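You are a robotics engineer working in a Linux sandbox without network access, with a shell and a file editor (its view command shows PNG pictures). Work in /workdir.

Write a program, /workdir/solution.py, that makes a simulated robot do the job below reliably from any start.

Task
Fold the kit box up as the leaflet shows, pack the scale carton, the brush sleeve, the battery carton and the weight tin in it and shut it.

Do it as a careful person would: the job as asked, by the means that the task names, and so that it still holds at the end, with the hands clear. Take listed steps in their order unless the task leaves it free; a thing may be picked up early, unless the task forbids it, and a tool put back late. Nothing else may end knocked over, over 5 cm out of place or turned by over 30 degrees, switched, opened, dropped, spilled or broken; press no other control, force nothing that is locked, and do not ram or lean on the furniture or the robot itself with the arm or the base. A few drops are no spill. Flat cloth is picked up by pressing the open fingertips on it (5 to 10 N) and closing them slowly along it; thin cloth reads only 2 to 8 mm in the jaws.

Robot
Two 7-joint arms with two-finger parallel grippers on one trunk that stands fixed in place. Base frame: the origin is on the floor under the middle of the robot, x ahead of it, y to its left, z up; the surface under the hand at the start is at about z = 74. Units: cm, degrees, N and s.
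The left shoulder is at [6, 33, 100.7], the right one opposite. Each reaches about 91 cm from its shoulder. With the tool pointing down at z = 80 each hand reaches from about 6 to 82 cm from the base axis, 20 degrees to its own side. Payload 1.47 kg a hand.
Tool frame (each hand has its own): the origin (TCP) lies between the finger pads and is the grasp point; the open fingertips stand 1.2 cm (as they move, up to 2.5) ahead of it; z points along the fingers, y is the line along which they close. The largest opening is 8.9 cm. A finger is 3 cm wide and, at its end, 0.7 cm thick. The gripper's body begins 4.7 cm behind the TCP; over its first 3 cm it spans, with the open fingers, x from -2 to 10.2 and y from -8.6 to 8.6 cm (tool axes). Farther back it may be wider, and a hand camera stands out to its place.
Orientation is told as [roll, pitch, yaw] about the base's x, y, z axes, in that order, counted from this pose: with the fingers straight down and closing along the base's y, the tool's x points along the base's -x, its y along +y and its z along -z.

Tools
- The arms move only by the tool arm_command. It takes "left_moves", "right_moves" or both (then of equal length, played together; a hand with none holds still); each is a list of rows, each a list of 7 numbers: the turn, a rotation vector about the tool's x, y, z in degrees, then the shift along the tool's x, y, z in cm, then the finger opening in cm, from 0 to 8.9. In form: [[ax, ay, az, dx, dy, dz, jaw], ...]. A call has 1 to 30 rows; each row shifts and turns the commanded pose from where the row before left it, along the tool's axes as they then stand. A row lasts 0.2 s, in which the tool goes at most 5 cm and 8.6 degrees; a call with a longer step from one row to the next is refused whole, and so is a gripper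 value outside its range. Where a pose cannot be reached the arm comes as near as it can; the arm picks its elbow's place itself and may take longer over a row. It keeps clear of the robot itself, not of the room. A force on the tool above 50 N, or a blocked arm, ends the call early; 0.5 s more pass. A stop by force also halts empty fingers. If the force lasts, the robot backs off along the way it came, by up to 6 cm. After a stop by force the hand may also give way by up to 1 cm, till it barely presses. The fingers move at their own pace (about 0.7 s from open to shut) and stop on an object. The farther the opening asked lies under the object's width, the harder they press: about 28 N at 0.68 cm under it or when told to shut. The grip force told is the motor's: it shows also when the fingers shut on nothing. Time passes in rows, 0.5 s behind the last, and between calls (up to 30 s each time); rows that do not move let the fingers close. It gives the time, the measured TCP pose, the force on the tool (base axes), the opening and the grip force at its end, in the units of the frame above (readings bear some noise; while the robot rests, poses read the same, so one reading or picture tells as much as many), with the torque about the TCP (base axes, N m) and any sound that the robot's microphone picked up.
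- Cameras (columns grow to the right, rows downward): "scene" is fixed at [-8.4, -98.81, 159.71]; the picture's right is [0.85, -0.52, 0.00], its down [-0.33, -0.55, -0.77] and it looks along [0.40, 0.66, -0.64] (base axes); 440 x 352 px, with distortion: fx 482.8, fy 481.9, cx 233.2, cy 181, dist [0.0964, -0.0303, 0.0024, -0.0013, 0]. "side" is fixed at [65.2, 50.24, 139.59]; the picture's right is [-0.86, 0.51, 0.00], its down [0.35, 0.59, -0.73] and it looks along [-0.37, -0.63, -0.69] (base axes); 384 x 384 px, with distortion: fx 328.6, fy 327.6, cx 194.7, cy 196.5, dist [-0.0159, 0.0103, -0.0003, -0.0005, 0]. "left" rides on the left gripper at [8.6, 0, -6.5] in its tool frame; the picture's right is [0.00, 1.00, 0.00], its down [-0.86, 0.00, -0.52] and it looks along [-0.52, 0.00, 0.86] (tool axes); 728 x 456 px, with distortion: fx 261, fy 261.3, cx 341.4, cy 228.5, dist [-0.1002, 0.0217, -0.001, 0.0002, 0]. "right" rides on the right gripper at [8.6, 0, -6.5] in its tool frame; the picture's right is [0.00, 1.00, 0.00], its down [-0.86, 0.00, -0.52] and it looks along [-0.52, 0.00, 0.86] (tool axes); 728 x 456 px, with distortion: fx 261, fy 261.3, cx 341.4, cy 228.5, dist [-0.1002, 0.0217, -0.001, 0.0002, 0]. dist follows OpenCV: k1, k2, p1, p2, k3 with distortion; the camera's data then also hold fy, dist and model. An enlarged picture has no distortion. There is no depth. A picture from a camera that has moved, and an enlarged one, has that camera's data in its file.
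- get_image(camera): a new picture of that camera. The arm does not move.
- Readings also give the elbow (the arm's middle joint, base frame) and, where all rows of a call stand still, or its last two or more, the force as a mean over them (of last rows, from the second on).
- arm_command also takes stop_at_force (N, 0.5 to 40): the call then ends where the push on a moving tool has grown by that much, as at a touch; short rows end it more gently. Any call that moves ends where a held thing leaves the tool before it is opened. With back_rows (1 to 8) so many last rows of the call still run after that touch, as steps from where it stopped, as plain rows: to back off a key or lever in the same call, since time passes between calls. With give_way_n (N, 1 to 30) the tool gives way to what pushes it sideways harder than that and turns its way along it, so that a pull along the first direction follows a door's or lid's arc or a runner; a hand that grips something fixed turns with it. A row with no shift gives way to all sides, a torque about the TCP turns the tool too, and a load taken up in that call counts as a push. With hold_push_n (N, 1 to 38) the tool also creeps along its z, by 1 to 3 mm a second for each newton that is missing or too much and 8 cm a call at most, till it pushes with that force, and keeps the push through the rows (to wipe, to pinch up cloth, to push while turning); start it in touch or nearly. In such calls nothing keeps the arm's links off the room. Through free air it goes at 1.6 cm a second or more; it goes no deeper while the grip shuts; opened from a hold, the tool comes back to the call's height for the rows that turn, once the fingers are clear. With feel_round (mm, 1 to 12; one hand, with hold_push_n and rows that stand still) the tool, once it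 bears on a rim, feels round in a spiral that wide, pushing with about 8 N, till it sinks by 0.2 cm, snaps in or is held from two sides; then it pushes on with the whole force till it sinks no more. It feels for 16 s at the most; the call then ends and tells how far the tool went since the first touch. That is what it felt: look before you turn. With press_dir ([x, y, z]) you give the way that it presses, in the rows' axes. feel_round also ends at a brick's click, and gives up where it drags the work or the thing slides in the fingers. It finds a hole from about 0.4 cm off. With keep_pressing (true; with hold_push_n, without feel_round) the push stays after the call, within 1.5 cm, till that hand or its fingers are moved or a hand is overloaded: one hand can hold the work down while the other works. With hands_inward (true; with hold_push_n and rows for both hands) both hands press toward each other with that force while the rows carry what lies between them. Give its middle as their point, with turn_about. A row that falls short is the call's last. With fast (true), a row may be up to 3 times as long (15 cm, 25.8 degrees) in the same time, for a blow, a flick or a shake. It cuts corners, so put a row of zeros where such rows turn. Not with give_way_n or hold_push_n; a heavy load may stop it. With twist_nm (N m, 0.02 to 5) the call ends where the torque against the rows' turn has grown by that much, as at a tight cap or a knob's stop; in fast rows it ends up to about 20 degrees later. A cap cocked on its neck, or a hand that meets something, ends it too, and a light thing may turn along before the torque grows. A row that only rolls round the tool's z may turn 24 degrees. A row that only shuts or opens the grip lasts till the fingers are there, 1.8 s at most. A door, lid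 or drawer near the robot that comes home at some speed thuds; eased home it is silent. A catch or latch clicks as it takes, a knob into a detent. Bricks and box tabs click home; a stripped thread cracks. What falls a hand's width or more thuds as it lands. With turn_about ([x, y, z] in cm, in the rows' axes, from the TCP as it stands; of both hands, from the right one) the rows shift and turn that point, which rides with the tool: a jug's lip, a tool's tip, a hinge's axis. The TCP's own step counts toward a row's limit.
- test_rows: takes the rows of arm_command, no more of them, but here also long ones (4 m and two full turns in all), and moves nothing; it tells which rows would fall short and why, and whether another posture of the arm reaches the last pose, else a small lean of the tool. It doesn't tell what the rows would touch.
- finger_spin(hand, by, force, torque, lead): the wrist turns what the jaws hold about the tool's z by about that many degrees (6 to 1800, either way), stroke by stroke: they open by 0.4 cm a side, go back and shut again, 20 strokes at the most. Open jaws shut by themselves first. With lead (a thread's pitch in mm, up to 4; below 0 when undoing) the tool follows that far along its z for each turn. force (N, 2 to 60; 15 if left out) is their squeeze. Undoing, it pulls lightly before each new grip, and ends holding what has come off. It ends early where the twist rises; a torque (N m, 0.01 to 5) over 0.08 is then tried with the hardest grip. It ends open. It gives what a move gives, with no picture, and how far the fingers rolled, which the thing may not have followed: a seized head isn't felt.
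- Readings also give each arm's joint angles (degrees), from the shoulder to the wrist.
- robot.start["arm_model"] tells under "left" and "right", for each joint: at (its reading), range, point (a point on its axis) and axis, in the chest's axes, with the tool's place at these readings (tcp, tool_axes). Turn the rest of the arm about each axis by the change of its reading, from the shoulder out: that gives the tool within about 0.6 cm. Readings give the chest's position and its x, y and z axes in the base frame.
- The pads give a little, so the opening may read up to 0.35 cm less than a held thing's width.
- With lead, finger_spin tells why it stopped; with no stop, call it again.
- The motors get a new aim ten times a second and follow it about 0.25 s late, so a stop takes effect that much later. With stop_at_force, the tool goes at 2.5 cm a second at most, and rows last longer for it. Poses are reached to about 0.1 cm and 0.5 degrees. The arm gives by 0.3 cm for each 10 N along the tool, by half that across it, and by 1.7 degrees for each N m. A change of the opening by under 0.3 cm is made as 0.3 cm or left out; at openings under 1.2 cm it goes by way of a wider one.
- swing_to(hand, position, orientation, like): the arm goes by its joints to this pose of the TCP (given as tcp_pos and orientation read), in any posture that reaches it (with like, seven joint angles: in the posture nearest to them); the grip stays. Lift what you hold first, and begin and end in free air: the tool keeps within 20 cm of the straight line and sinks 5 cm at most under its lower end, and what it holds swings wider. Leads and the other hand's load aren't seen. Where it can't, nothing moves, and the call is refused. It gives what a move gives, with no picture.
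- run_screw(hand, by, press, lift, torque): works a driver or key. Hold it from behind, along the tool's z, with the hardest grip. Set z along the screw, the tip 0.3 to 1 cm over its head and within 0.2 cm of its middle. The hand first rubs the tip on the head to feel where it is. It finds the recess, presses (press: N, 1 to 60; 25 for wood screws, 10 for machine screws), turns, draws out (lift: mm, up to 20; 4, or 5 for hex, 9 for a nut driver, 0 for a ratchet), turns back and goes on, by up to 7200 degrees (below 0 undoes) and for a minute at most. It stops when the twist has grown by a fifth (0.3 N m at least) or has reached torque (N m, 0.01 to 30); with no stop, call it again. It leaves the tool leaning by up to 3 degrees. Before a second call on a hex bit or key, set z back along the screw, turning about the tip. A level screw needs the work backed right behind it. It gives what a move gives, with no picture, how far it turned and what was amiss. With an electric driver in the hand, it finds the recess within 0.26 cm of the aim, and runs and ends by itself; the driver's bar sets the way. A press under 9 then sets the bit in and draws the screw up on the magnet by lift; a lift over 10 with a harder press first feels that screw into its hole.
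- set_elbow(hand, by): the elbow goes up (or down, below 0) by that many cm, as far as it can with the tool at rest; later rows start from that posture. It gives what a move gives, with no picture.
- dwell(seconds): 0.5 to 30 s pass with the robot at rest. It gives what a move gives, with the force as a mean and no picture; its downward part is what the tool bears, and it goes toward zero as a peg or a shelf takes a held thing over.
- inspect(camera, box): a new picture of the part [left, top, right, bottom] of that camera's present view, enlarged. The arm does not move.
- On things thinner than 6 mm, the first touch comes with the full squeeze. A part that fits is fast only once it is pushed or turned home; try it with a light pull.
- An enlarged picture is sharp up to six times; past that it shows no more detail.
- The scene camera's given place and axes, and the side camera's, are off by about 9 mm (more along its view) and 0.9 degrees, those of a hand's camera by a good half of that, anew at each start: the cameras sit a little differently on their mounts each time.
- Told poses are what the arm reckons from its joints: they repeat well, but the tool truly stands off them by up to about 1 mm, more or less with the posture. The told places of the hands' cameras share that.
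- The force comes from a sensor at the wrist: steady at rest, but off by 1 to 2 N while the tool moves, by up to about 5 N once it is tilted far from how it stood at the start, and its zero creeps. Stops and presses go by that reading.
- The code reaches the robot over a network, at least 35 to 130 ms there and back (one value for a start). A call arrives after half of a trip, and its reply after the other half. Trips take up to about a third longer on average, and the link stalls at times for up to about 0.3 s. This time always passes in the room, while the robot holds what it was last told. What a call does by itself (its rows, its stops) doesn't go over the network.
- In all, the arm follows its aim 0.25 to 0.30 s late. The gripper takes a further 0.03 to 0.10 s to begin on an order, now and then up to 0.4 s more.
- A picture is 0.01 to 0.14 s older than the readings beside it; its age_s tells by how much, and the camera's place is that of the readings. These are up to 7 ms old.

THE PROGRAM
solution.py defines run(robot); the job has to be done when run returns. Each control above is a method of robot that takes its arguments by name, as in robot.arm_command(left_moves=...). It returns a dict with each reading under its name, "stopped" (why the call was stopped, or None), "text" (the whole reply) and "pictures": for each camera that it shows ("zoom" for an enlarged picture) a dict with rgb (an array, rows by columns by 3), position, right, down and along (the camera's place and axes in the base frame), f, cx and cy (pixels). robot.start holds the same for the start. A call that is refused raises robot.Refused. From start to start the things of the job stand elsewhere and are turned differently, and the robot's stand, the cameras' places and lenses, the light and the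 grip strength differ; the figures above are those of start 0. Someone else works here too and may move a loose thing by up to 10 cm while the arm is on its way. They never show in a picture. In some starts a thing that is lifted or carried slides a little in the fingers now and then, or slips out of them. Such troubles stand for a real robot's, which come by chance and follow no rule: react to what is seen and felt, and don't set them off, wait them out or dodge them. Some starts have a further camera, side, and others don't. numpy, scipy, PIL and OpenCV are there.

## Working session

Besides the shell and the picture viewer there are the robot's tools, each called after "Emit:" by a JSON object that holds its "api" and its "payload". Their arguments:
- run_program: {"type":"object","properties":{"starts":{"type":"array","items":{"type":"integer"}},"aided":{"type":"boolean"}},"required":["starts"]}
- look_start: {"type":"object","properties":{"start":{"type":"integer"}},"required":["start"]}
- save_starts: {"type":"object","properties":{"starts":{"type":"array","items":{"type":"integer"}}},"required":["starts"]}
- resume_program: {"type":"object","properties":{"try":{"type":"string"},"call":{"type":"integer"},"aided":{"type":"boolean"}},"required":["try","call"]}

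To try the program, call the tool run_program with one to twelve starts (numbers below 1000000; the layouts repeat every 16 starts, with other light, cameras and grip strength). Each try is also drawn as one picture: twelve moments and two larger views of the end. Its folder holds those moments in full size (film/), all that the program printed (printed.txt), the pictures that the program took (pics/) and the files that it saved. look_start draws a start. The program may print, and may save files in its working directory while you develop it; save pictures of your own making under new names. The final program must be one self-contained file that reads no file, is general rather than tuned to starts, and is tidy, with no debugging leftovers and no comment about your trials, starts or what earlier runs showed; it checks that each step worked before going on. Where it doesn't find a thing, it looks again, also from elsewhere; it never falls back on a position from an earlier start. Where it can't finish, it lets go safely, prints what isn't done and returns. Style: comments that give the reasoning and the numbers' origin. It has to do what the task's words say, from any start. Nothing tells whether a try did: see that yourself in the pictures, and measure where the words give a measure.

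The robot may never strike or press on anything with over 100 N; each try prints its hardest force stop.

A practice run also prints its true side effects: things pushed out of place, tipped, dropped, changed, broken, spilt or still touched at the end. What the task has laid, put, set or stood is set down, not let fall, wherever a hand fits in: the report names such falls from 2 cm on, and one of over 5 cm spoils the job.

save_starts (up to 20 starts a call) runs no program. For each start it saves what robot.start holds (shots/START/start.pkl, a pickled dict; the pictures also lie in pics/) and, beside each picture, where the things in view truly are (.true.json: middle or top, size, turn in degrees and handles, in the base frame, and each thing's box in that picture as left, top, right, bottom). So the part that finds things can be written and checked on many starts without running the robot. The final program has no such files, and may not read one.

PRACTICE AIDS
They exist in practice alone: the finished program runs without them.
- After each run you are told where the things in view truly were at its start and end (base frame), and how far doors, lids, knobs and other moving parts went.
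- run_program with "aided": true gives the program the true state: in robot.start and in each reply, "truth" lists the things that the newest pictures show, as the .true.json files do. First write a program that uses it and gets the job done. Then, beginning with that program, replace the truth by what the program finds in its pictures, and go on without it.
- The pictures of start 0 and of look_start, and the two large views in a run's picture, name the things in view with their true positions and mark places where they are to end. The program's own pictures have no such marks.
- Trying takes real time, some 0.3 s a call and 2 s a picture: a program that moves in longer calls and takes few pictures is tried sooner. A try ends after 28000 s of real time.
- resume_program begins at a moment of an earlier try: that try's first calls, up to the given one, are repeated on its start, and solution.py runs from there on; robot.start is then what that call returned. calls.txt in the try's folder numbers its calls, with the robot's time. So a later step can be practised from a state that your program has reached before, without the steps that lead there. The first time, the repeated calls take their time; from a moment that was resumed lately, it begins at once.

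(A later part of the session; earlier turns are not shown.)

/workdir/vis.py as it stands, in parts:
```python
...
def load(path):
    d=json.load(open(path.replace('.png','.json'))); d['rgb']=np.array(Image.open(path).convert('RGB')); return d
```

```bash
cd /workdir && cat exp/e7.py && cat exp/e5.py && cat mk.sh last.sh mont.py vis.py
```

```text
def run(robot):
    b=Bot(robot); c,B=b.boxframe(); h='right'
    W=lambda u,v,z: c+B@A(u,v,z)
    RL=B@rot([0,1,0],5)@rot([1,0,0],-10)@rot([0,0,1],170)@R0
    tipL=W(2,2,0.3)
    RR=B@rot([0,0,1],-90)@R0
    b.move('right',W(-17,-8,22),RR,0.0)
    b.move('left',tipL-RL[:,2]*2.5+A(0,0,15),RL,0.0)
    b.move('left',tipL-RL[:,2]*2.5+A(0,0,0.5))
    b.go({'left':[b.cmd['left']+(0.0,)]*10},hold_push_n=35,keep_pressing=True,press_dir=list(RL.T@A(0,0,-1))); b.show('left','press')
    c,B=b.boxframe()
    b.move('right',W(-16.3,-1,2.5+8),RR); b.move('right',W(-16.3,-1,2.5+0.5))
    b.move('right',W(-16.3,-1,2.5-0.5),step=0.1,stop_at_force=3)
    b.move(h,b.cmd[h][0]+B@A(0.55,0,0.06))
    loc=lambda: B.T@(b.pose('right')[0]-c)
    def log(t): print(t,loc(),b.F('right'),b.F('left'),b.ang())
    log('near')
    kw=dict(hold_push_n=12,press_dir=list(RR.T@B@A(1,0,0)))
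    b.go({h:[b.cmd[h]+(None,)]*5},**kw); log('pre')
    for k in range(10):
        p=b.cmd[h][0]; b.go({h:[(p+A(0,0,0.1*i),RR,None) for i in range(1,5)]},keep_pressing=True,**kw); log(k)
        if b.F(h)[0]>-2: break
def run(robot):
    b=Bot(robot); c,B=b.boxframe(); h='right'
    W=lambda u,v,z: c+B@A(u,v,z)
    loc=lambda: B.T@(b.pose('right')[0]-c)
    def log(t): print(t,loc(),b.F('right'),b.ang())
    b.move(h,b.cmd[h][0]+B@A(-3,0,0),step=1); b.sync(h)
    b.move('left',b.cmd['left'][0]+A(0,0,3)); b.sync('left')
    RL=B@rot([0,1,0],15)@rot([1,0,0],-10)@rot([0,0,1],180)@R0
    b.move('left',W(7,3,1)-RL[:,2]*2.5,RL)
    b.go({'left':[b.cmd['left']+(0.0,)]*10},hold_push_n=20,keep_pressing=True,press_dir=list(RL.T@A(0,0,-1)))
    c,B=b.boxframe()
    R=B@R0
    t=A(-1.55,0,2.4)
    def push(a,r=4.2):
        a=np.radians(a); return W(-9.65-r*np.cos(a)-0.15*np.sin(a),-1.2,0.15+r*np.sin(a)-0.15*np.cos(a))-R@t
    b.move(h,W(-17,-1.2,4)-R@t,R); b.move(h,W(-16.5,-1.2,0.7)-R@t,R,step=1)
    def edge(a):
        if a>=90: return push(a)
        a=np.radians(a); return W(-9.65-5.35*np.cos(a)-0.05,-1.2,5.35*np.sin(a))+1.2*R[:,2]-R@t
    b.go({h:[(edge(k),R,None) for k in range(20,100,10)]}); log(90)
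    for a,dw in ((138,0),(138,0),(138,0),(138,20),(138,0)):
        b.go({h:[(push(k),R,None) for k in list(range(100,a,5))+[a]]}); log(a)
        if dw: b.note(robot.dwell(seconds=dw)); log('dw')
        b.go({h:[(push(k),R,None) for k in range(a,99,-10)]+[(edge(k),R,None) for k in range(100,49,-10)]}); log('rel')
        b.go({h:[(edge(k),R,None) for k in range(50,100,10)]}); log('90')
    for a in (100,110,120,130,141,143): b.move(h,push(a),step=0.5); log(a)
    b.go({h:[(push(k),R,None) for k in range(140,99,-10)]+[(edge(k),R,None) for k in range(100,49,-10)]}); log('rel')
#!/bin/sh
cat /workdir/lib.py "$@" > /workdir/solution.py
#!/bin/sh
ls -d /workdir/runs/* | tail -${1:-1} | head -1
import sys,glob
from PIL import Image, ImageDraw
def mont(files,out='v/m.png',cols=2,w=728):
    ims=[Image.open(f).convert('RGB') for f in files]
    ims=[im.resize((w,int(im.size[1]*w/im.size[0])),Image.LANCZOS) for im in ims]
    h=max(i.size[1] for i in ims); rows=(len(ims)+cols-1)//cols
    W=Image.new('RGB',(w*cols,h*rows))
    for k,(im,f) in enumerate(zip(ims,files)):
        ImageDraw.Draw(im).text((3,3),f.split('/')[-1],fill=(255,255,0)); W.paste(im,((k%cols)*w,(k//cols)*h))
    W.save(out)
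if __name__=='__main__':
    cols,w=int(sys.argv[1]),int(sys.argv[2]); mont(sys.argv[3:],cols=cols,w=w)
import numpy as np, cv2, pickle, json
from PIL import Image
def project(pic,P):
    P=np.asarray(P,float); d=P-np.asarray(pic['position'])
    z=d@np.asarray(pic['along']); x=d@np.asarray(pic['right'])/z; y=d@np.asarray(pic['down'])/z
    if 'dist' in pic:
        k1,k2,p1,p2,k3=pic['dist']; r2=x*x+y*y; g=1+k1*r2+k2*r2**2+k3*r2**3
        x,y=x*g+2*p1*x*y+p2*(r2+2*x*x), y*g+p1*(r2+2*y*y)+2*p2*x*y
    return np.stack([pic['f']*x+pic['cx'],pic.get('fy',pic['f'])*y+pic['cy']],-1)
def ortho(pic,c,yaw,ur,vr,s,z):
    a=np.radians(yaw); eu=np.array([np.cos(a),np.sin(a),0]); ev=np.array([-np.sin(a),np.cos(a),0])
    u=np.arange(ur[0],ur[1],1/s); v=np.arange(vr[0],vr[1],1/s)
    U,V=np.meshgrid(u,v,indexing='ij')
    P=np.array([c[0],c[1],z])+U[...,None]*eu+V[...,None]*ev
    q=project(pic,P).astype(np.float32)
    return cv2.remap(pic['rgb'],q[...,0],q[...,1],cv2.INTER_CUBIC)
def load(path):
    d=json.load(open(path.replace('.png','.json'))); d['rgb']=np.array(Image.open(path).convert('RGB')); return d
```

View /workdir/start0/pics/000_scene.png

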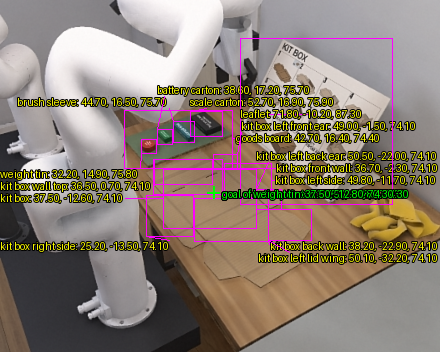

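```bash
cd /workdir && ls runs/022_start7 runs/002_start0 runs/003_start0 v && python3 -c "
import json
d=json.load(open('shots/7/pics/'+[f for f in __import__('os').listdir('shots/7/pics') if 'scene.true' in f][0]))
for t in (d if isinstance(d,list) else d.get('things',d)): print(t)
" | cut -c1-420
```

```text
runs/002_start0:
calls.txt
film
film.png
full.png
full2.png
pics
printed.txt
sc.png
solution.py

runs/003_start0:
calls.txt
film
film.png
p1.pkl
p1.png
p10.pkl
p10.png
p11.pkl
p11.png
p2.pkl
p2.png
p3.pkl
p3.png
p4.pkl
p4.png
p5.pkl
p5.png
p6.pkl
p6.png
p7.pkl
p7.png
p8.pkl
p8.png
p9.pkl
p9.png
pics
printed.txt
solution.py
t0.pkl
t0.png
t1.pkl
t1.png
t2.pkl
t2.png
t3.pkl
t3.png
top.pkl
top.png

runs/022_start7:
calls.txt
film
film.png
printed.txt
solution.py

v:
leaf_a.png
leaf_b.png
leaf_c.png
m.png
ortho.png
rights.png
scenes.png
{'name': 'kit box', 'centre': [46.5, -15.5, 74.1], 'size': [19.3, 15.3, 0.3], 'yaw': -179.0, 'tilt': 0, 'foot_top_z': [74.0, 74.3], 'box': [230, 181, 298, 215]}
{'name': 'scale carton', 'centre': [54.6, 13.2, 75.9], 'size': [10.0, 5.6, 2.1], 'yaw': -90.0, 'tilt': 0, 'foot_top_z': [74.9, 77.0], 'box': [236, 145, 260, 163]}
{'name': 'kit box inside', 'top': [46.5, -15.7, 74.3], 'size': [16.6, 11.6], 'yaw': -179.0}
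{'name': 'brush sleeve', 'centre': [46.6, 13.2, 75.7], 'size': [9.6, 2.2, 1.7], 'yaw': -90.0, 'tilt': 0, 'foot_top_z': [74.9, 76.6], 'box': [222, 151, 237, 166]}
{'name': 'battery carton', 'centre': [40.6, 14.1, 75.7], 'size': [4.8, 2.4, 1.7], 'yaw': -90.0, 'tilt': 0, 'foot_top_z': [74.9, 76.6], 'box': [210, 155, 220, 165]}
{'name': 'weight tin', 'centre': [34.1, 12.1, 75.8], 'size': [4.2, 4.2, 1.9], 'yaw': -90.0, 'tilt': 0, 'foot_top_z': [74.9, 76.8], 'box': [197, 161, 207, 170]}
{'name': 'kit box right side', 'centre': [34.2, -15.7, 74.1], 'moves': 'turns', 'axis': [-0.01, 1.0, 0.0], 'pivot': [36.9, -15.7, 74.1], 'now': 0.0, 'shut_open': [90.0, 0.0], 'box': [217, 193, 250, 219]}
{'name': 'kit box back wall', 'centre': [46.7, -25.9, 74.1], 'moves': 'turns', 'axis': [-1.0, -0.01, 0.0], 'pivot': [46.7, -23.2, 74.1], 'now': -0.0, 'shut_open': [90.0, 0.0], 'box': [250, 202, 307, 224]}
{'name': 'kit box front wall', 'centre': [46.4, -5.2, 74.1], 'moves': 'turns', 'axis': [1.0, 0.01, 0.0], 'pivot': [46.4, -7.9, 74.1], 'now': -0.0, 'shut_open': [90.0, 0.0], 'box': [223, 174, 276, 193]}
{'name': 'kit box right back ear', 'centre': [34.4, -26.0, 74.1], 'handles': [[34.9, -28.2, 74.1]], 'moves': 'turns', 'axis': [-1.0, -0.01, 0.0], 'pivot': [34.3, -23.0, 74.1], 'now': 0.0, 'shut_open': [90.0, 0.0], 'box': [237, 215, 257, 228]}
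{'name': 'kit box right front ear', 'centre': [34.1, -5.5, 74.1], 'handles': [[34.5, -3.2, 74.1]], 'moves': 'turns', 'axis': [1.0, 0.01, 0.0], 'pivot': [34.1, -8.4, 74.1], 'now': -0.0, 'shut_open': [90.0, 0.0], 'box': [213, 186, 229, 197]}
{'name': 'kit box wall top', 'centre': [46.3, -2.2, 74.1], 'moves': 'turns', 'axis': [1.0, 0.01, 0.0], 'pivot': [46.3, -2.6, 74.1], 'now': -0.0, 'shut_open': [90.0, 0.0], 'box': [224, 174, 268, 186]}
{'name': 'kit box left side', 'centre': [58.9, -15.4, 74.1], 'moves': 'turns', 'axis': [0.01, -1.0, 0.0], 'pivot': [56.2, -15.4, 74.1], 'now': 0.0, 'shut_open': [90.0, 0.0], 'box': [277, 179, 311, 202]}
{'name': 'kit box inner wall', 'centre': [46.3, 0.7, 74.1], 'handles': [[46.3, 2.5, 74.1]], 'moves': 'turns', 'axis': [1.0, 0.01, 0.0], 'pivot': [46.3, -1.9, 74.1], 'now': -0.0, 'shut_open': [90.0, 0.0], 'box': [218, 169, 267, 185]}
{'name': 'kit box left back ear', 'centre': [59.0, -25.6, 74.1], 'handles': [[58.0, -27.9, 74.1]], 'moves': 'turns', 'axis': [-1.0, -0.01, 0.0], 'pivot': [59.0, -22.7, 74.1], 'now': 0.0, 'shut_open': [90.0, 0.0], 'box': [299, 198, 317, 211]}
{'name': 'kit box lid', 'centre': [46.8, -35.7, 74.1], 'moves': 'turns', 'axis': [-1.0, -0.01, 0.0], 'pivot': [46.7, -28.5, 74.1], 'now': 0.0, 'shut_open': [90.0, 0.0], 'box': [259, 210, 332, 249]}
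```

```bash
cd /workdir && python3 mont.py 2 728 v/leaf_a.png v/leaf_b.png v/leaf_c.png v/ortho.png; cat runs/022_start7/printed.txt | cut -c1-220 | head -60
```

```text
90 [-11.46  -1.22   6.65] [-3.2 -0.2  0.1] box [47.4, -16.0, 74.2] -178.0 tilt 0 | rs=84
138 [-8.17 -1.17  5.47] [-2.   0.7  3.1] box [47.5, -16.0, 74.1] -178.0 tilt 0 | rs=134
rel [-14.66  -1.24   5.19] [-0.4 -0.1  0.3] box [47.5, -16.0, 74.2] -178.0 tilt 0 | rs=68
90 [-11.31  -1.22   6.64] [-1.2  0.   0.3] box [47.5, -16.0, 74.2] -178.0 tilt 0 | rs=86
138 [-8.15 -1.2   5.47] [-2.5  0.9  4. ] box [47.5, -16.0, 74.1] -178.0 tilt 0 | rs=134
rel [-14.66  -1.14   5.19] [-0.6  0.4  0.3] box [47.5, -16.0, 74.2] -178.0 tilt 0 | rs=72
90 [-11.31  -1.22   6.68] [-1.4 -0.2  0.6] box [47.5, -16.0, 74.2] -178.0 tilt 0 | rs=86
138 [-8.13 -1.18  5.43] [-2.5 -0.3  4.3] box [47.5, -16.0, 74.1] -178.0 tilt 0 | rbe=-1 rfe=-1 rs=135
rel [-14.63  -1.2    5.2 ] [-0.4  0.2  0.6] box [47.5, -16.0, 74.2] -178.0 tilt 0 | rbe=-1 rfe=-1 rs=75
90 [-11.28  -1.24   6.65] [-0.9 -0.3  0.4] box [47.5, -16.0, 74.2] -178.0 tilt 0 | rbe=-1 rfe=-1 rs=86
138 [-8.16 -1.21  5.4 ] [-2.3 -0.3  3.6] box [47.5, -16.0, 74.1] -178.0 tilt 0 | rbe=-1 rfe=-1 rs=135
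dw [-8.15 -1.22  5.39] [-2.  -0.3  3.4] box [47.5, -16.0, 74.1] -178.0 tilt 0 | rbe=-1 rfe=-1 rs=135
rel [-14.61  -1.19   5.21] [-0.5  0.2  0.2] box [47.5, -16.0, 74.2] -178.0 tilt 0 | rbe=-1 rfe=-1 rs=80
90 [-11.25  -1.22   6.63] [-0.7 -0.1  0.4] box [47.5, -16.0, 74.1] -178.0 tilt 0 | rbe=-1 rfe=-1 rs=86
138 [-8.15 -1.22  5.43] [-1.5 -0.2  3.2] box [47.5, -16.0, 74.1] -178.0 tilt 0 | rbe=-1 rfe=-1 rs=134
rel [-14.67  -1.18   5.16] [-0.2 -0.2  0.4] box [47.5, -16.1, 74.2] -178.0 tilt 0 | rbe=-1 rfe=-1 rs=80
90 [-11.28  -1.18   6.64] [-0.8 -0.2  0.6] box [47.5, -16.1, 74.2] -178.0 tilt 0 | rbe=-1 rfe=-1 rs=86
100 [-10.58  -1.26   6.57] [-1.6 -0.5 -0.1] box [47.5, -16.1, 74.2] -178.0 tilt 0 | rbe=-1 rfe=-1 rs=94
110 [-9.84 -1.24  6.44] [-1.8 -0.8  0.4] box [47.5, -16.1, 74.2] -178.0 tilt 0 | rbe=-1 rfe=-1 rs=105
120 [-9.17 -1.19  6.18] [-1.9  0.7  1.8] box [47.5, -16.1, 74.1] -178.0 tilt 0 | rbe=-1 rfe=-1 rs=115
130 [-8.57 -1.18  5.81] [-2.1  1.   2.4] box [47.5, -16.1, 74.1] -178.0 tilt 0 | rbe=-1 rfe=-1 rs=126
141 [-8.01 -1.18  5.29] [-5.3  0.   5.9] box [47.5, -16.1, 74.1] -178.0 tilt 0 | rbe=-4 rfe=-4 rs=137
143 [-7.92 -1.19  5.21] [-4.6 -0.1  6.7] box [47.5, -16.1, 74.1] -178.0 tilt 0 | rbe=-8 rfe=-8 rs=139
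rel [-14.61  -1.24   5.2 ] [-0.6 -0.1  0.1] box [47.5, -16.1, 74.2] -178.0 tilt 0 | rbe=-1 rfe=-1 rs=81
```

View /workdir/v/m.png

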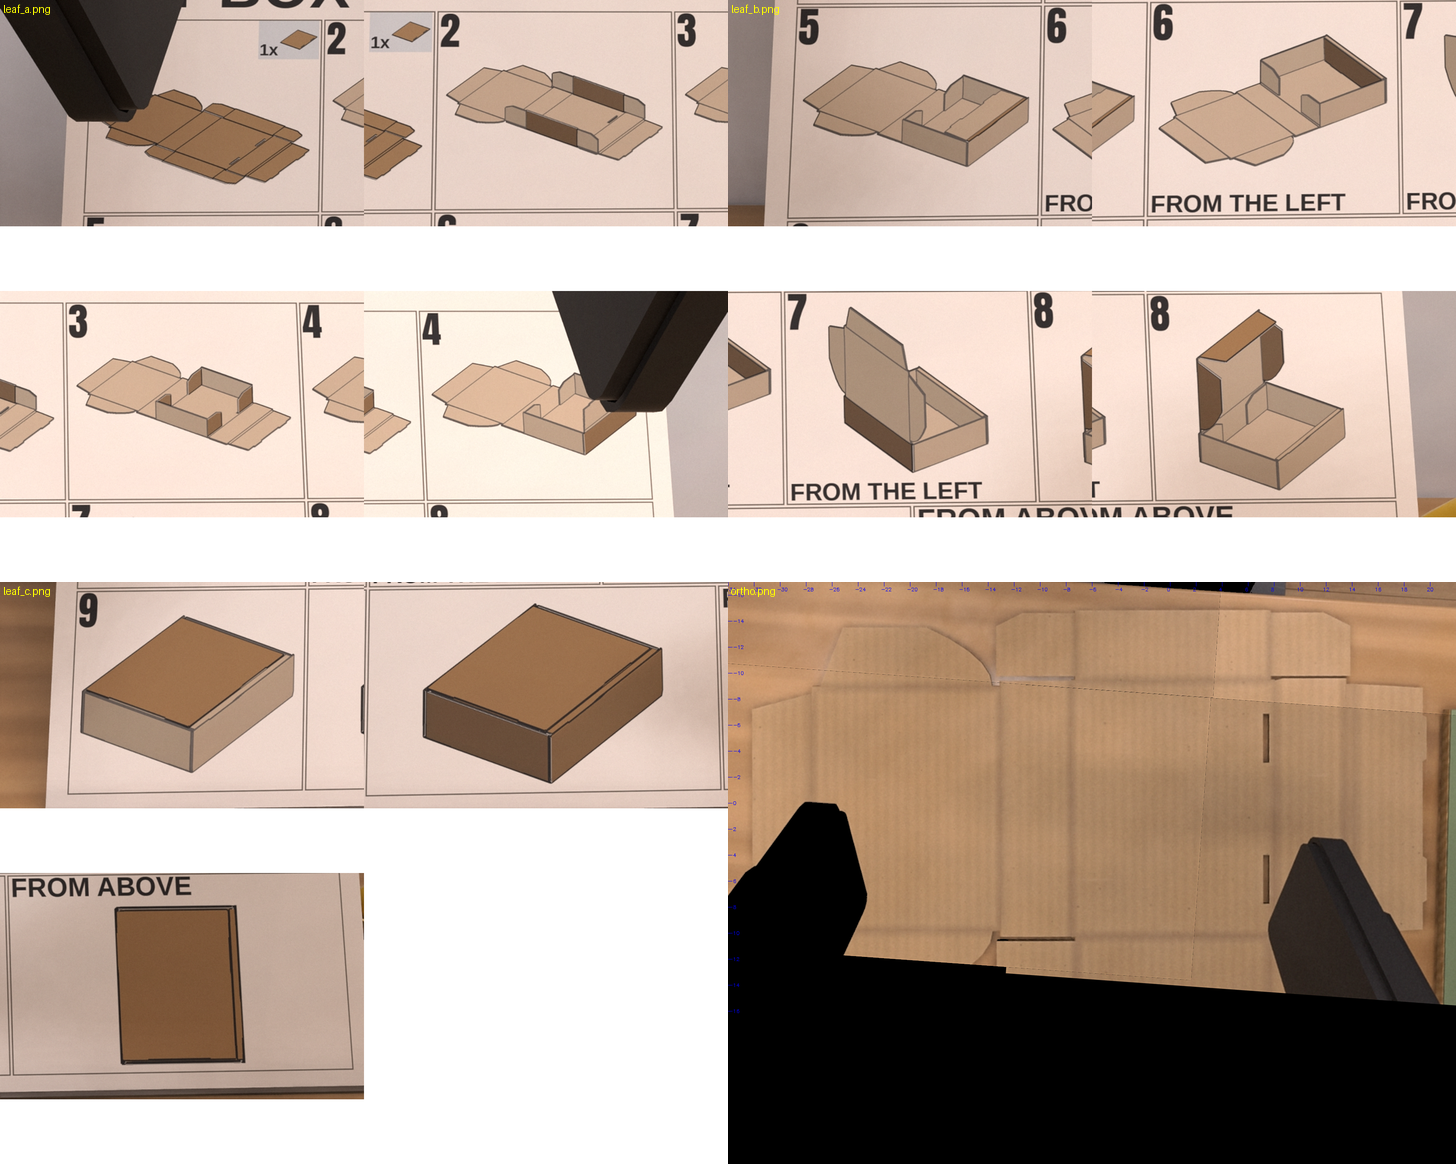

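```bash
cd /workdir && cat > lay.py <<'E'
import json,glob,numpy as np
def truth(s):
    T={}
    for f in glob.glob(f'shots/{s}/pics/*.true.json'):
        d=json.load(open(f))
        for t in (d if isinstance(d,list) else d.get('things',d)): T[t['name']]=t
    return T
if __name__=='__main__':
    import matplotlib; matplotlib.use('Agg')
E
python3 -c "import matplotlib; print(matplotlib.__version__)"; python3 - <<'E'
import sys; sys.path.insert(0,'/workdir')
import json,glob,numpy as np,pickle
exec(open('/workdir/lay.py').read().split("if __name__")[0])
import os; os.chdir('/workdir')
for s in range(16):
    T=truth(s); k=T['kit box']; c=np.array(k['centre'][:2]); a=np.radians(k['yaw']+180); B=np.array([[np.cos(a),-np.sin(a)],[np.sin(a),np.cos(a)]])
    def corners(t):
        a=np.radians(t['yaw']); M=np.array([[np.cos(a),-np.sin(a)],[np.sin(a),np.cos(a)]]); h=np.array(t['size'][:2])/2
        return np.array([B.T@(np.array(t['centre'][:2])+M@(h*sg)-c) for sg in([1,1],[1,-1],[-1,-1],[-1,1])])
    st=pickle.load(open(f'shots/{s}/start.pkl','rb'))
    out=f"{s:2d} c={c} yaw={(k['yaw']+360)%360-180:4.0f} dL={np.linalg.norm(c-[6,33]):.0f} chest={st['chest position']}"
    for n in T:
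        if n in('goods board','leaflet') or 'dust' in n or 'cloth' in n:
            q=corners(T[n]); out+=f" | {n[:5]} u{q[:,0].min():.0f}..{q[:,0].max():.0f} v{q[:,1].min():.1f}..{q[:,1].max():.0f} yaw{(T[n]['yaw']-k['yaw']+45)%90-45:.0f}"
    print(out)
print(T.keys()); print(T.get('leaflet'))
E
```

```text
 0 c=[ 37.5 -12.6] yaw=   4 dL=55 chest=[-0.02, 0.0, 100.69] | goods u-7..22 v19.8..37 yaw-1 | leafl u24..45 v-21.3..21 yaw-2
 1 c=[ 48.1 -22.7] yaw=  -4 dL=70 chest=[0.0, -0.01, 100.72] | goods u-18..12 v25.5..45 yaw5
 2 c=[ 47.2 -19.6] yaw=   3 dL=67 chest=[-0.01, -0.0, 100.7] | goods u-7..23 v25.4..45 yaw-6
 3 c=[ 45.6 -14.4] yaw= -29 dL=62 chest=[-0.01, -0.02, 100.7] | leafl u14..50 v-3.9..42 yaw28 | goods u-24..9 v17.3..45 yaw24
 4 c=[ 46.3 -10.5] yaw=  -4 dL=59 chest=[-0.01, 0.0, 100.7]
 5 c=[ 39.7 -18.9] yaw=  -7 dL=62 chest=[0.01, -0.01, 100.69] | goods u-12..18 v21.9..40 yaw-3 | leafl u26..46 v-10.5..32 yaw1Traceback (most recent call last):
  File "<string>", line 1, in <module>
    import matplotlib; print(matplotlib.__version__)
    ^^^^^^^^^^^^^^^^^
ModuleNotFoundError: No module named 'matplotlib'
Traceback (most recent call last):
  File "<stdin>", line 14, in <module>
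  File "<stdin>", line 8, in corners
KeyError: 'yaw'
```

```bash
cd /workdir && cat > lay.py <<'E'
import json,glob,numpy as np
def truth(s):
    T={}
    for f in glob.glob(f'shots/{s}/pics/*.true.json'):
        d=json.load(open(f))
        for t in (d if isinstance(d,list) else d.get('things',d)): T[t['name']]=t
    return T
E
python3 - <<'E'
import sys; sys.path.insert(0,'/workdir')
import json,glob,numpy as np,pickle
from lay import truth
for s in range(16):
    T=truth(s); k=T['kit box']; c=np.array(k['centre'][:2]); a=np.radians(k['yaw']+180); B=np.array([[np.cos(a),-np.sin(a)],[np.sin(a),np.cos(a)]])
    def corners(t):
        a=np.radians(t['yaw']); M=np.array([[np.cos(a),-np.sin(a)],[np.sin(a),np.cos(a)]]); h=np.array(t['size'][:2])/2
        return np.array([B.T@(np.array(t['centre'][:2])+M@(h*sg)-c) for sg in([1,1],[1,-1],[-1,-1],[-1,1])])
    out=f"{s:2d} c={c} yaw={(k['yaw']+360)%360-180:4.0f} dL={np.linalg.norm(c-[6,33]):.0f}"
    for n in sorted(T):
        if n in('goods board','leaflet') or 'dust' in n or 'cloth' in n:
            if 'yaw' not in T[n]: out+=f" | {n} {T[n].get('centre')}"; continue
            q=corners(T[n]); out+=f" | {n[:5]} {T[n]['centre'][:2]} y{T[n]['yaw']:.0f} "+(' '.join(f"({p[0]:.0f},{p[1]:.0f})" for p in q[np.argsort(q[:,1 if n[0]=='g' else 0])[:2]]))
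    print(out)
print(T.get('leaflet'))
st=pickle.load(open('shots/0/start.pkl','rb')); print(st['arm_model'])
E
```

```text
 0 c=[ 37.5 -12.6] yaw=   4 dL=55 | goods [42.7, 16.4] y-87 (22,20) (-7,20) | leafl [71.8, -10.2] y-88 (24,-21) (25,21)
 1 c=[ 48.1 -22.7] yaw=  -4 dL=70 | goods [47.7, 12.6] y-89 (-17,25) (12,28)
 2 c=[ 47.2 -19.6] yaw=   3 dL=67 | goods [53.4, 16.1] y-93 (22,25) (-7,28)
 3 c=[ 45.6 -14.4] yaw= -29 dL=62 | goods [53.8, 16.4] y85 (-18,17) (9,29) | leafl [82.9, -13.1] y-91 (14,33) (31,42)
 4 c=[ 46.3 -10.5] yaw=  -4 dL=59
 5 c=[ 39.7 -18.9] yaw=  -7 dL=62 | goods [46.3, 11.7] y-100 (17,22) (-12,23) | leafl [76.3, -12.6] y-96 (26,32) (26,-10)
 6 c=[35.8 -7.3] yaw= -14 dL=50 | duster [71.8, -39.8, 76.1] | goods [38.4, 22.5] y-92 (-17,18) (11,24) | leafl [68.8, 4.4] y-87 (14,37) (26,-4)
 7 c=[ 46.5 -15.5] yaw=   1 dL=63
 8 c=[ 43.6 -17. ] yaw=   5 dL=63 | goods [40.5, 17.2] y-88 (14,25) (-15,27) | leafl [69.9, -14.3] y-94 (14,-19) (20,23)
 9 c=[ 49.1 -16.9] yaw= -32 dL=66 | goods [49.4, 15.9] y-81 (-22,12) (-34,25)
10 c=[ 43.1 -18.7] yaw= -26 dL=64 | goods [44.7, 17.0] y-106 (-27,22) (2,27)
11 c=[ 39.6 -18.1] yaw=  19 dL=61 | goods [46.2, 13.4] y-88 (28,15) (0,24)
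12 c=[ 46.6 -11.2] yaw=  11 dL=60
13 c=[ 46.  -13.6] yaw=  -3 dL=61 | goods [50.3, 18.8] y-85 (-11,22) (18,26)
14 c=[ 38.4 -25.4] yaw=  -8 dL=67 | goods [50.2, 7.4] y77 (21,24) (-8,27)
15 c=[ 43.2 -17.9] yaw= -14 dL=63 | goods [45.5, 19.8] y-89 (-19,25) (9,33)
None
{'left': {'at': [37.2, -22.8, -15.5, 122.18, -6.07, 79.94, -156.2], 'range': [[-175.0, 175.0], [-116.0, 118.0], [-175.0, 175.0], [-3.0, 181.0], [-175.0, 175.0], [-95.0, 178.0], [-175.0, 175.0]], 'point': [[6.0, 33.0, 0.0], [6.0, 33.0, 0.0], [-3.05, 39.87, 27.01], [1.52, 38.16, 28.97], [33.91, 24.69, 30.57], [33.91, 24.69, 30.57], [40.85, 21.62, 20.87]], 'axis': [[0.0, 0.0, -1.0], [0.6045, 0.7966, 0.0], [0.3087, -0.2343, -0.9218], [0.3863, 0.9165, -0.1036], [-0.9001, 0.3991, 0.1749], [0.4055, 0.9141, 0.0005], [0.0001, -0.0005, 1.0]], 'slides': [False, False, False, False, False, False, False], 'tcp': [40.85, 21.62, 5.89], 'tool_axes': [[-1.0, 0.0021, 0.0001], [0.0021, 1.0, 0.0005], [-0.0001, 0.0005, -1.0]]}, 'right': {'at': [83.44, -17.45, -49.5, 113.06, -13.27, 78.78, -142.01], 'range': [[-175.0, 175.0], [-116.0, 118.0], [-175.0, 175.0], [-3.0, 181.0], [-175.0, 175.0], [-95.0, 178.0], [-175.0, 175.0]], 'point': [[6.0, -33.0, 0.0], [6.0, -33.0, 0.0], [5.0, -41.73, 27.95], [9.33, -38.95, 28.97], [38.09, -18.81, 29.71], [38.09, -18.81, 29.71], [44.07, -14.12, 20.01]], 'axis': [[0.0, 0.0, 1.0], [-0.9935, 0.1142, 0.0], [-0.0342, -0.2979, 0.954], [-0.5624, 0.7948, 0.228], [0.7735, 0.6031, -0.1945], [-0.6144, 0.789, 0.0029], [-0.0018, 0.0024, -1.0]], 'slides': [False, False, False, False, False, False, False], 'tcp': [44.04, -14.08, 5.03], 'tool_axes': [[-1.0, 0.0014, 0.0018], [0.0014, 1.0, 0.0024], [-0.0018, 0.0024, -1.0]]}}
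```

View /workdir/v/scenes.png

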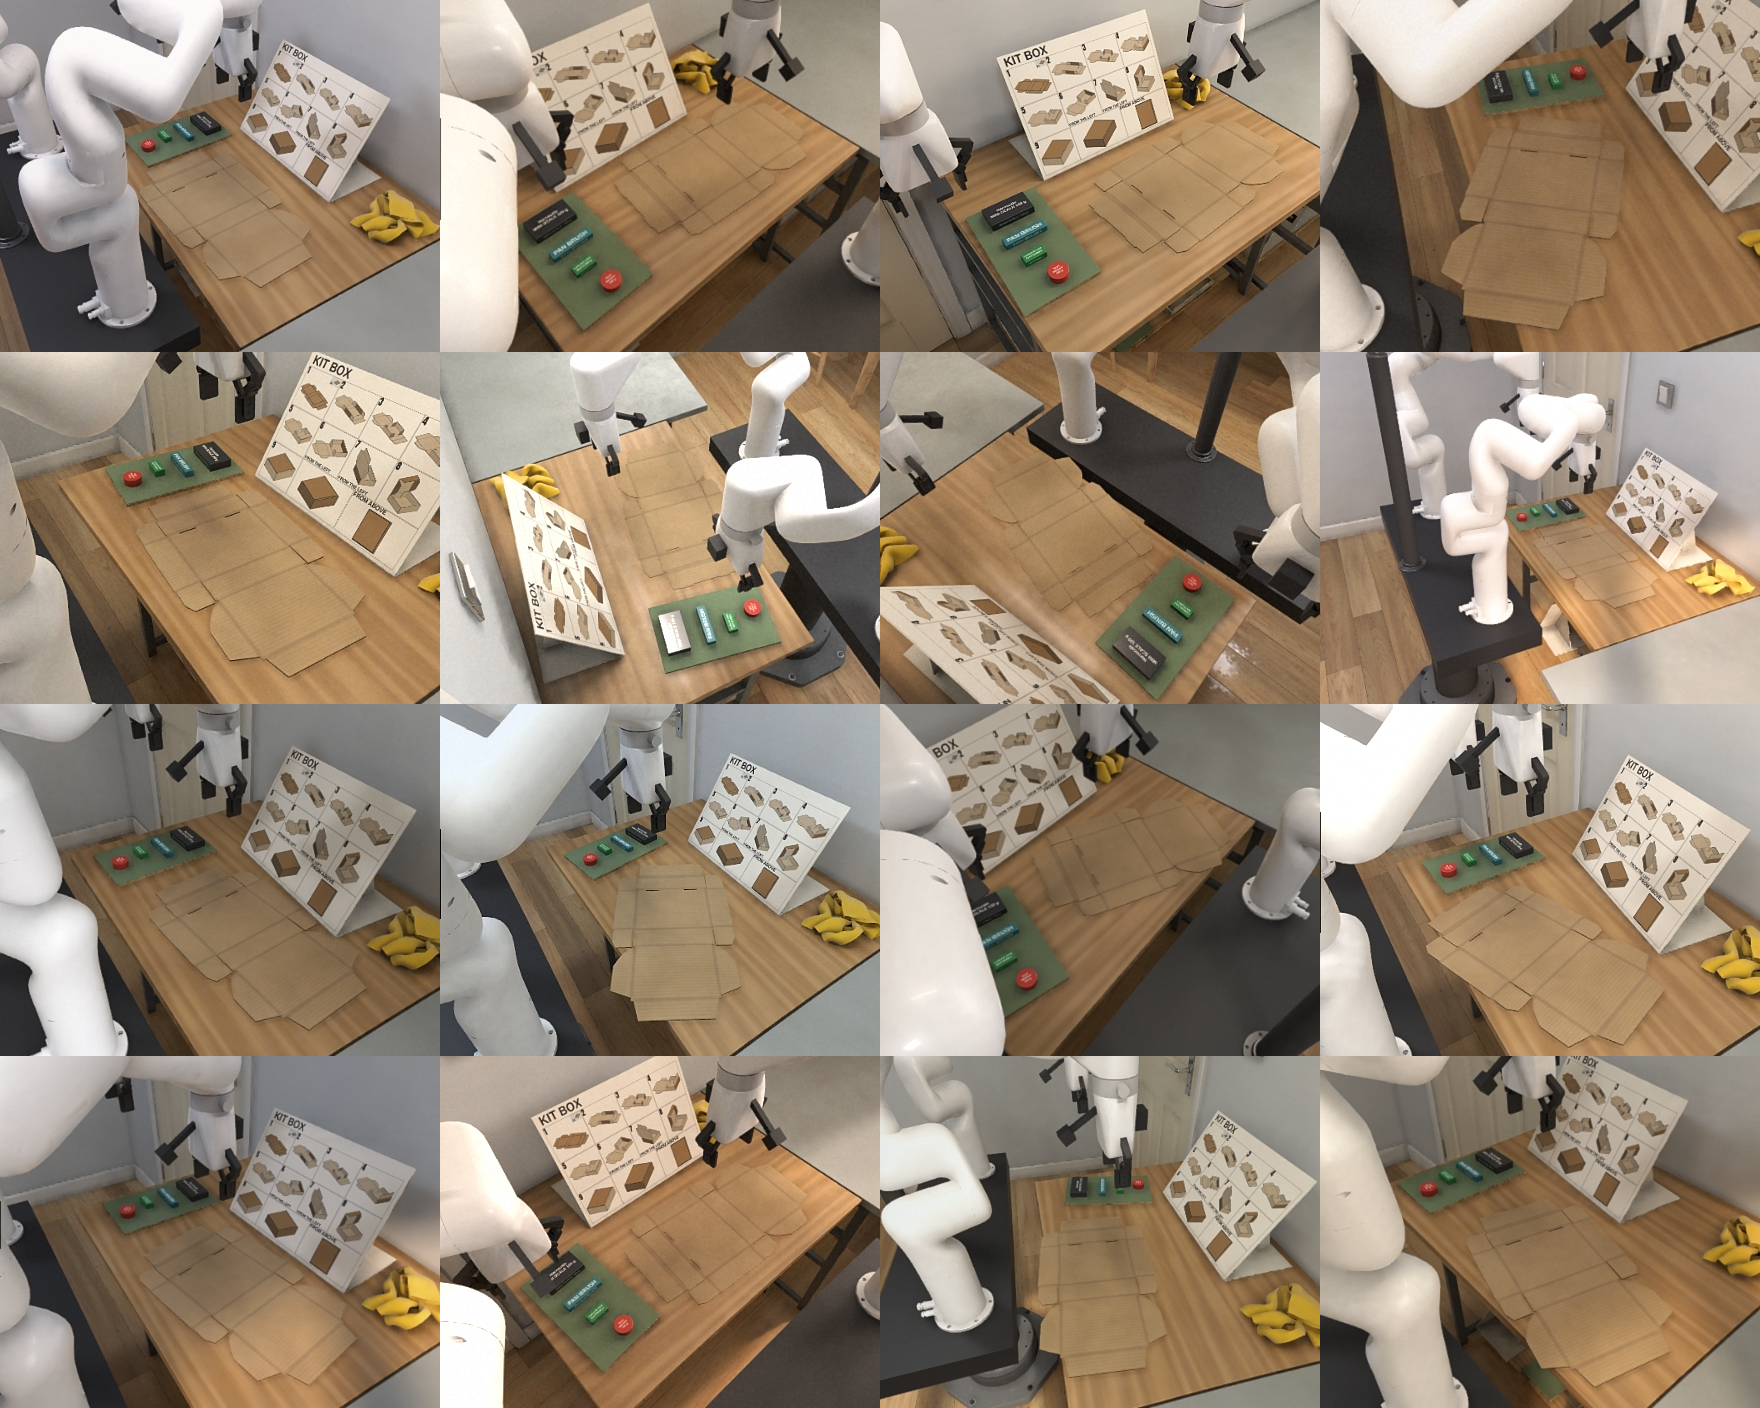

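```bash
cd /workdir
cat > lib.py <<'E'
import numpy as np, pickle, cv2
from PIL import Image
from scipy.spatial.transform import Rotation as Rot
np.set_printoptions(precision=2,suppress=True,linewidth=200)
R0=np.diag([-1.,1.,-1.]); UP=np.array([0,0,1.]); TZ=74.0
SH={'left':np.array([6,33.]),'right':np.array([6,-33.])}
def A(*a): return np.array(a,float)
def unit(v): v=np.asarray(v,float); return v/np.linalg.norm(v)
def rot(axis,deg): return Rot.from_rotvec(unit(axis)*np.radians(deg)).as_matrix()
def sin(a): return np.sin(np.radians(a))
def cos(a): return np.cos(np.radians(a))
def rpy2R(o): return Rot.from_euler('xyz',o,degrees=True).as_matrix()@R0
def R2rpy(R): return Rot.from_matrix(R@R0).as_euler('xyz',degrees=True)
def frame(z,x):
    z=unit(z); x=np.asarray(x,float); x=unit(x-z*(x@z)); return np.stack([x,np.cross(z,x),z],1)
def hand(cam,lean_to=None,lean=0):
    """fingers down, camera toward cam; then the wrist leans toward lean_to"""
    R=frame(-UP,cam)
    return rot(np.cross(UP,lean_to),lean)@R if lean else R
def tipz(w):
    s=(w/2+2.6-3.5)/5.5
    return 5.9098+5.5*np.sqrt(1-s*s)+6.1-15.0
def tips(w,sides=(-1,1)):
    zt=tipz(w); k=w/2
    return np.array([(sx*(1.2+0.4*sin(a)),sy*(k+t),zt-0.4+0.4*cos(a)) for sy in sides for sx in(-1,1) for t in(0,0.6) for a in(0,22,45,68,90)]+[(sx*0.8,sy*(k+1.3),zt-0.8) for sy in sides for sx in(-1,1)])
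def lowest(p,R,w):
    zt=tipz(w); k=w/2
    pts=[(x,y*sy,z) for sy in(-1,1) for x,y,z in [(0.8,5.3+k*0.8,zt-6-k*0.4),(-0.8,5.3+k*0.8,zt-6-k*0.4),(2.2,5.3,-4.6),(-2.2,5.3,-4.6),(9.6,1.6,-6.2),(11.4,1.6,-8.7),(-5.8,1.6,-8)]]
    return (p+np.vstack([pts,tips(w)])@R.T)[:,2].min()
class Bot:
    def __init__(s,robot):
        s.r=robot; s.last=robot.start; s.truth={}; s.cmd={}; s.jaw={}
        s.note(robot.start)
        for h in('left','right'): s.sync(h); s.jaw[h]=min(8.9,max(0,s.last[h+'_grip_width']+0.02))
        s.see()
    def note(s,r):
        if 'left_tcp_pos' in r: s.last=r
        for t in r.get('truth') or []: s.truth[t['name']]=t
        return r
    def pose(s,h): return A(*s.last[h+'_tcp_pos']),rpy2R(s.last[h+'_orientation'])
    def sync(s,h): s.cmd[h]=s.pose(h)
    def F(s,h): return A(*s.last[h+'_force'])
    def rows(s,paths,step=4.0,turn=8.0):
        n=len(next(iter(paths.values()))); out={h:[] for h in paths}; cur={h:s.cmd[h]+(s.jaw[h],) for h in paths}; ends={h:[] for h in paths}
        for i in range(n):
            k=1
            for h in paths:
                p,R,j=paths[h][i]; k=max(k,int(np.ceil(np.linalg.norm(p-cur[h][0])/step-1e-6)),int(np.ceil(np.degrees(Rot.from_matrix(cur[h][1].T@R).magnitude())/turn-1e-6)))
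            for h in paths:
                p,R,j=paths[h][i]; p0,Ra,j0=cur[h]; rv=Rot.from_matrix(Ra.T@R).as_rotvec()/k; Rc=Ra
                if j is None: j=j0
                for m in range(k):
                    out[h].append([float(x) for x in (*np.degrees(rv),*(Rc.T@(p-p0)/k),j)]); Rc=Rc@Rot.from_rotvec(rv).as_matrix()
                    ends[h].append((p0+(p-p0)*(m+1)/k,Rc,j))
                cur[h]=(p,R,j)
        return out,ends
    def go(s,paths,step=4.0,turn=8.0,**kw):
        out,ends=s.rows(paths,step,turn); n=len(next(iter(out.values())))
        if 'stop_at_force' not in kw and 'hold_push_n' not in kw:
            for h in ends:
                z=min(lowest(*e) for e in ends[h])
                if z<73.85: print('FLOOR',h,z); raise SystemExit
        for a in range(0,n,30):
            r=s.note(s.r.arm_command(**{h+'_moves':out[h][a:a+30] for h in out},**kw))
            for h in out:
                e=ends[h][min(a+30,n)-1]; s.cmd[h]=e[:2]; s.jaw[h]=e[2]
                if r['stopped'] or 'hold_push_n' in kw: s.sync(h)
            bad=[k+': '+str(r[k])[:250] for k in r if 'reach' in k or 'short' in k or 'clear' in k]
            if bad: print('SHORT',bad); s.log('short',h); raise SystemExit
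            if r['stopped']:
                if 'stop_at_force' not in kw: print('STOP',r['stopped']); s.log('stop',h); raise SystemExit
                break
            for k in r:
                if 'sound' in k or 'heard' in k: print('SOUND',k,r[k])
        return r
    def move(s,h,p=None,R=None,j=None,**kw):
        return s.go({h:[(s.cmd[h][0] if p is None else A(*p),s.cmd[h][1] if R is None else R,j)]},**kw)
    def shift(s,h,d,**kw): return s.move(h,s.cmd[h][0]+d,**kw)
    def travel(s,h,p,R,j=None):
        """free move; the roll goes the way round that keeps the camera from pointing at the shoulder"""
        def split(p,R):
            ax=np.cross(-UP,R[:,2]); n=np.linalg.norm(ax); rv=ax/n*np.arctan2(n,-R[2,2]) if n>1e-9 else ax
            x=Rot.from_rotvec(-rv).apply(R[:,0]); d=SH[h]-p[:2]; sh=np.degrees(np.arctan2(d[1],d[0]))%360
            return rv,sh+(np.degrees(np.arctan2(x[1],x[0]))-sh)%360
        p0,Ra=s.cmd[h]; (r0,y0),(r1,y1)=split(p0,Ra),split(p,R)
        n=max(1,int(np.ceil(max(np.linalg.norm(p-p0)/3.5,(abs(y1-y0)+np.degrees(np.linalg.norm(r1-r0)))/7.9))))
        path=[(p0+(p-p0)*t,Rot.from_rotvec(r0+(r1-r0)*t).as_matrix()@frame(-UP,A(cos(y0+(y1-y0)*t),sin(y0+(y1-y0)*t),0)),j) for t in np.arange(1,n+1)/n]
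        s.go({h:path}); s.sync(h); s.move(h,p,R)
    def dwell(s,t): return s.note(s.r.dwell(seconds=t))
    def pic(s,cam,name=None,box=None):
        r=s.note(s.r.inspect(camera=cam,box=box) if box else s.r.get_image(camera=cam)); p=r['pictures']['zoom' if box else cam]
        if name: Image.fromarray(p['rgb']).save(name+'.png'); pickle.dump(dict(p,truth=s.truth,read={k:v for k,v in s.last.items() if k.startswith(('left_','right_'))}),open(name+'.pkl','wb'))
        return p
    def see(s):
        t=s.truth['kit box']; s.c=A(t['centre'][0],t['centre'][1],TZ); s.B=rot(UP,t['yaw']+180)
    def W(s,*p): return s.c+s.B@A(*p).ravel()
    def L(s,p): return s.B.T@(p-s.c)
    def bgo(s,h,path,**kw): return s.go({h:[(s.W(p),s.B@R,j) for p,R,j in path]},**kw)
    def ang(s):
        t=s.truth['kit box']
        return f"box {t['centre']} {t['yaw']:.0f} t{t['tilt']} | "+' '.join(f"{''.join(w[0] for w in n.split()[2:]) if n!='kit box lid' else 'lid'}={t['now']:.0f}" for n,t in sorted(s.truth.items()) if 'now' in t and abs(t['now'])>1.4)
    def log(s,tag,h):
        print(tag,f"t{s.last['time']:.0f}",s.L(s.pose(h)[0]),'F',s.B.T@s.F(h),f"w{s.last[h+'_grip_width']}",s.ang())
U=A(1,0,0); V=A(0,1,0)
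def hold(b,h,u,v,to,lean=45,w=3.0,force=35,z=0.3):
    R=hand(-to,to,lean); T=tips(w)@R.T; low=T[T[:,2]<T[:,2].min()+1e-6].mean(0)
    p=A(u,v,z)-low
    b.travel(h,b.W(p+A(0,0,12)),b.B@R,w); b.move(h,b.W(p+A(0,0,0.4)))
    b.go({h:[b.cmd[h]+(None,)]*10},hold_push_n=force,keep_pressing=True,press_dir=list(R.T@-UP)); b.log('hold',h); b.see()
def unhold(b,h):
    b.shift(h,A(0,0,3)); b.sync(h); b.shift(h,A(0,0,11))
E
cat > exp/e8.py <<'E'
def run(robot):
    b=Bot(robot); h='right'
    b.travel(h,b.W(-13,-12,28),b.B@hand(-V),5.0)
    hold(b,'left',2,4,V)
    b.pic('left','h0')
    H=A(-9.65,-3,0.15); e=-U; L=5.35; w=5.0
    R=hand(-V,e,7); sy=np.sign(R[:,1]@e); pad=R@A(0,sy*w/2,tipz(w)); low=(tips(w)@R.T)[:,2].min()
    p=H+e*(L+0.9)-pad; p[2]=-low
    b.move(h,b.W(p+UP*8),b.B@R); b.move(h,b.W(p+UP*0.5)); b.shift(h,-UP*1.0,step=0.1,stop_at_force=3); b.log('table',h)
    b.shift(h,UP*0.06); b.shift(h,b.B@-e*1.8,step=0.15,stop_at_force=4); b.log('edge',h)
    p0=b.L(b.cmd[h][0]); b.bgo(h,[(p0-e*0.7,R,None)],step=0.25); b.log('pre',h)
    def at(a): return (p0+e*(L*(cos(a)-1)-np.interp(a,[0,40,90],[0.7,0.3,0]))+UP*(L*sin(a)-np.interp(a,[45,80],[0,1.3])),R,None)
    for rng in (range(1,6),range(7,16,2),range(18,31,3),range(35,61,5),range(65,91,5)):
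        b.bgo(h,[at(a) for a in rng]); b.log(rng[-1],h)
    b.pic('left','h1'); b.pic('right','r1')
E
./mk.sh exp/e8.py
```

```text
(no output)
```

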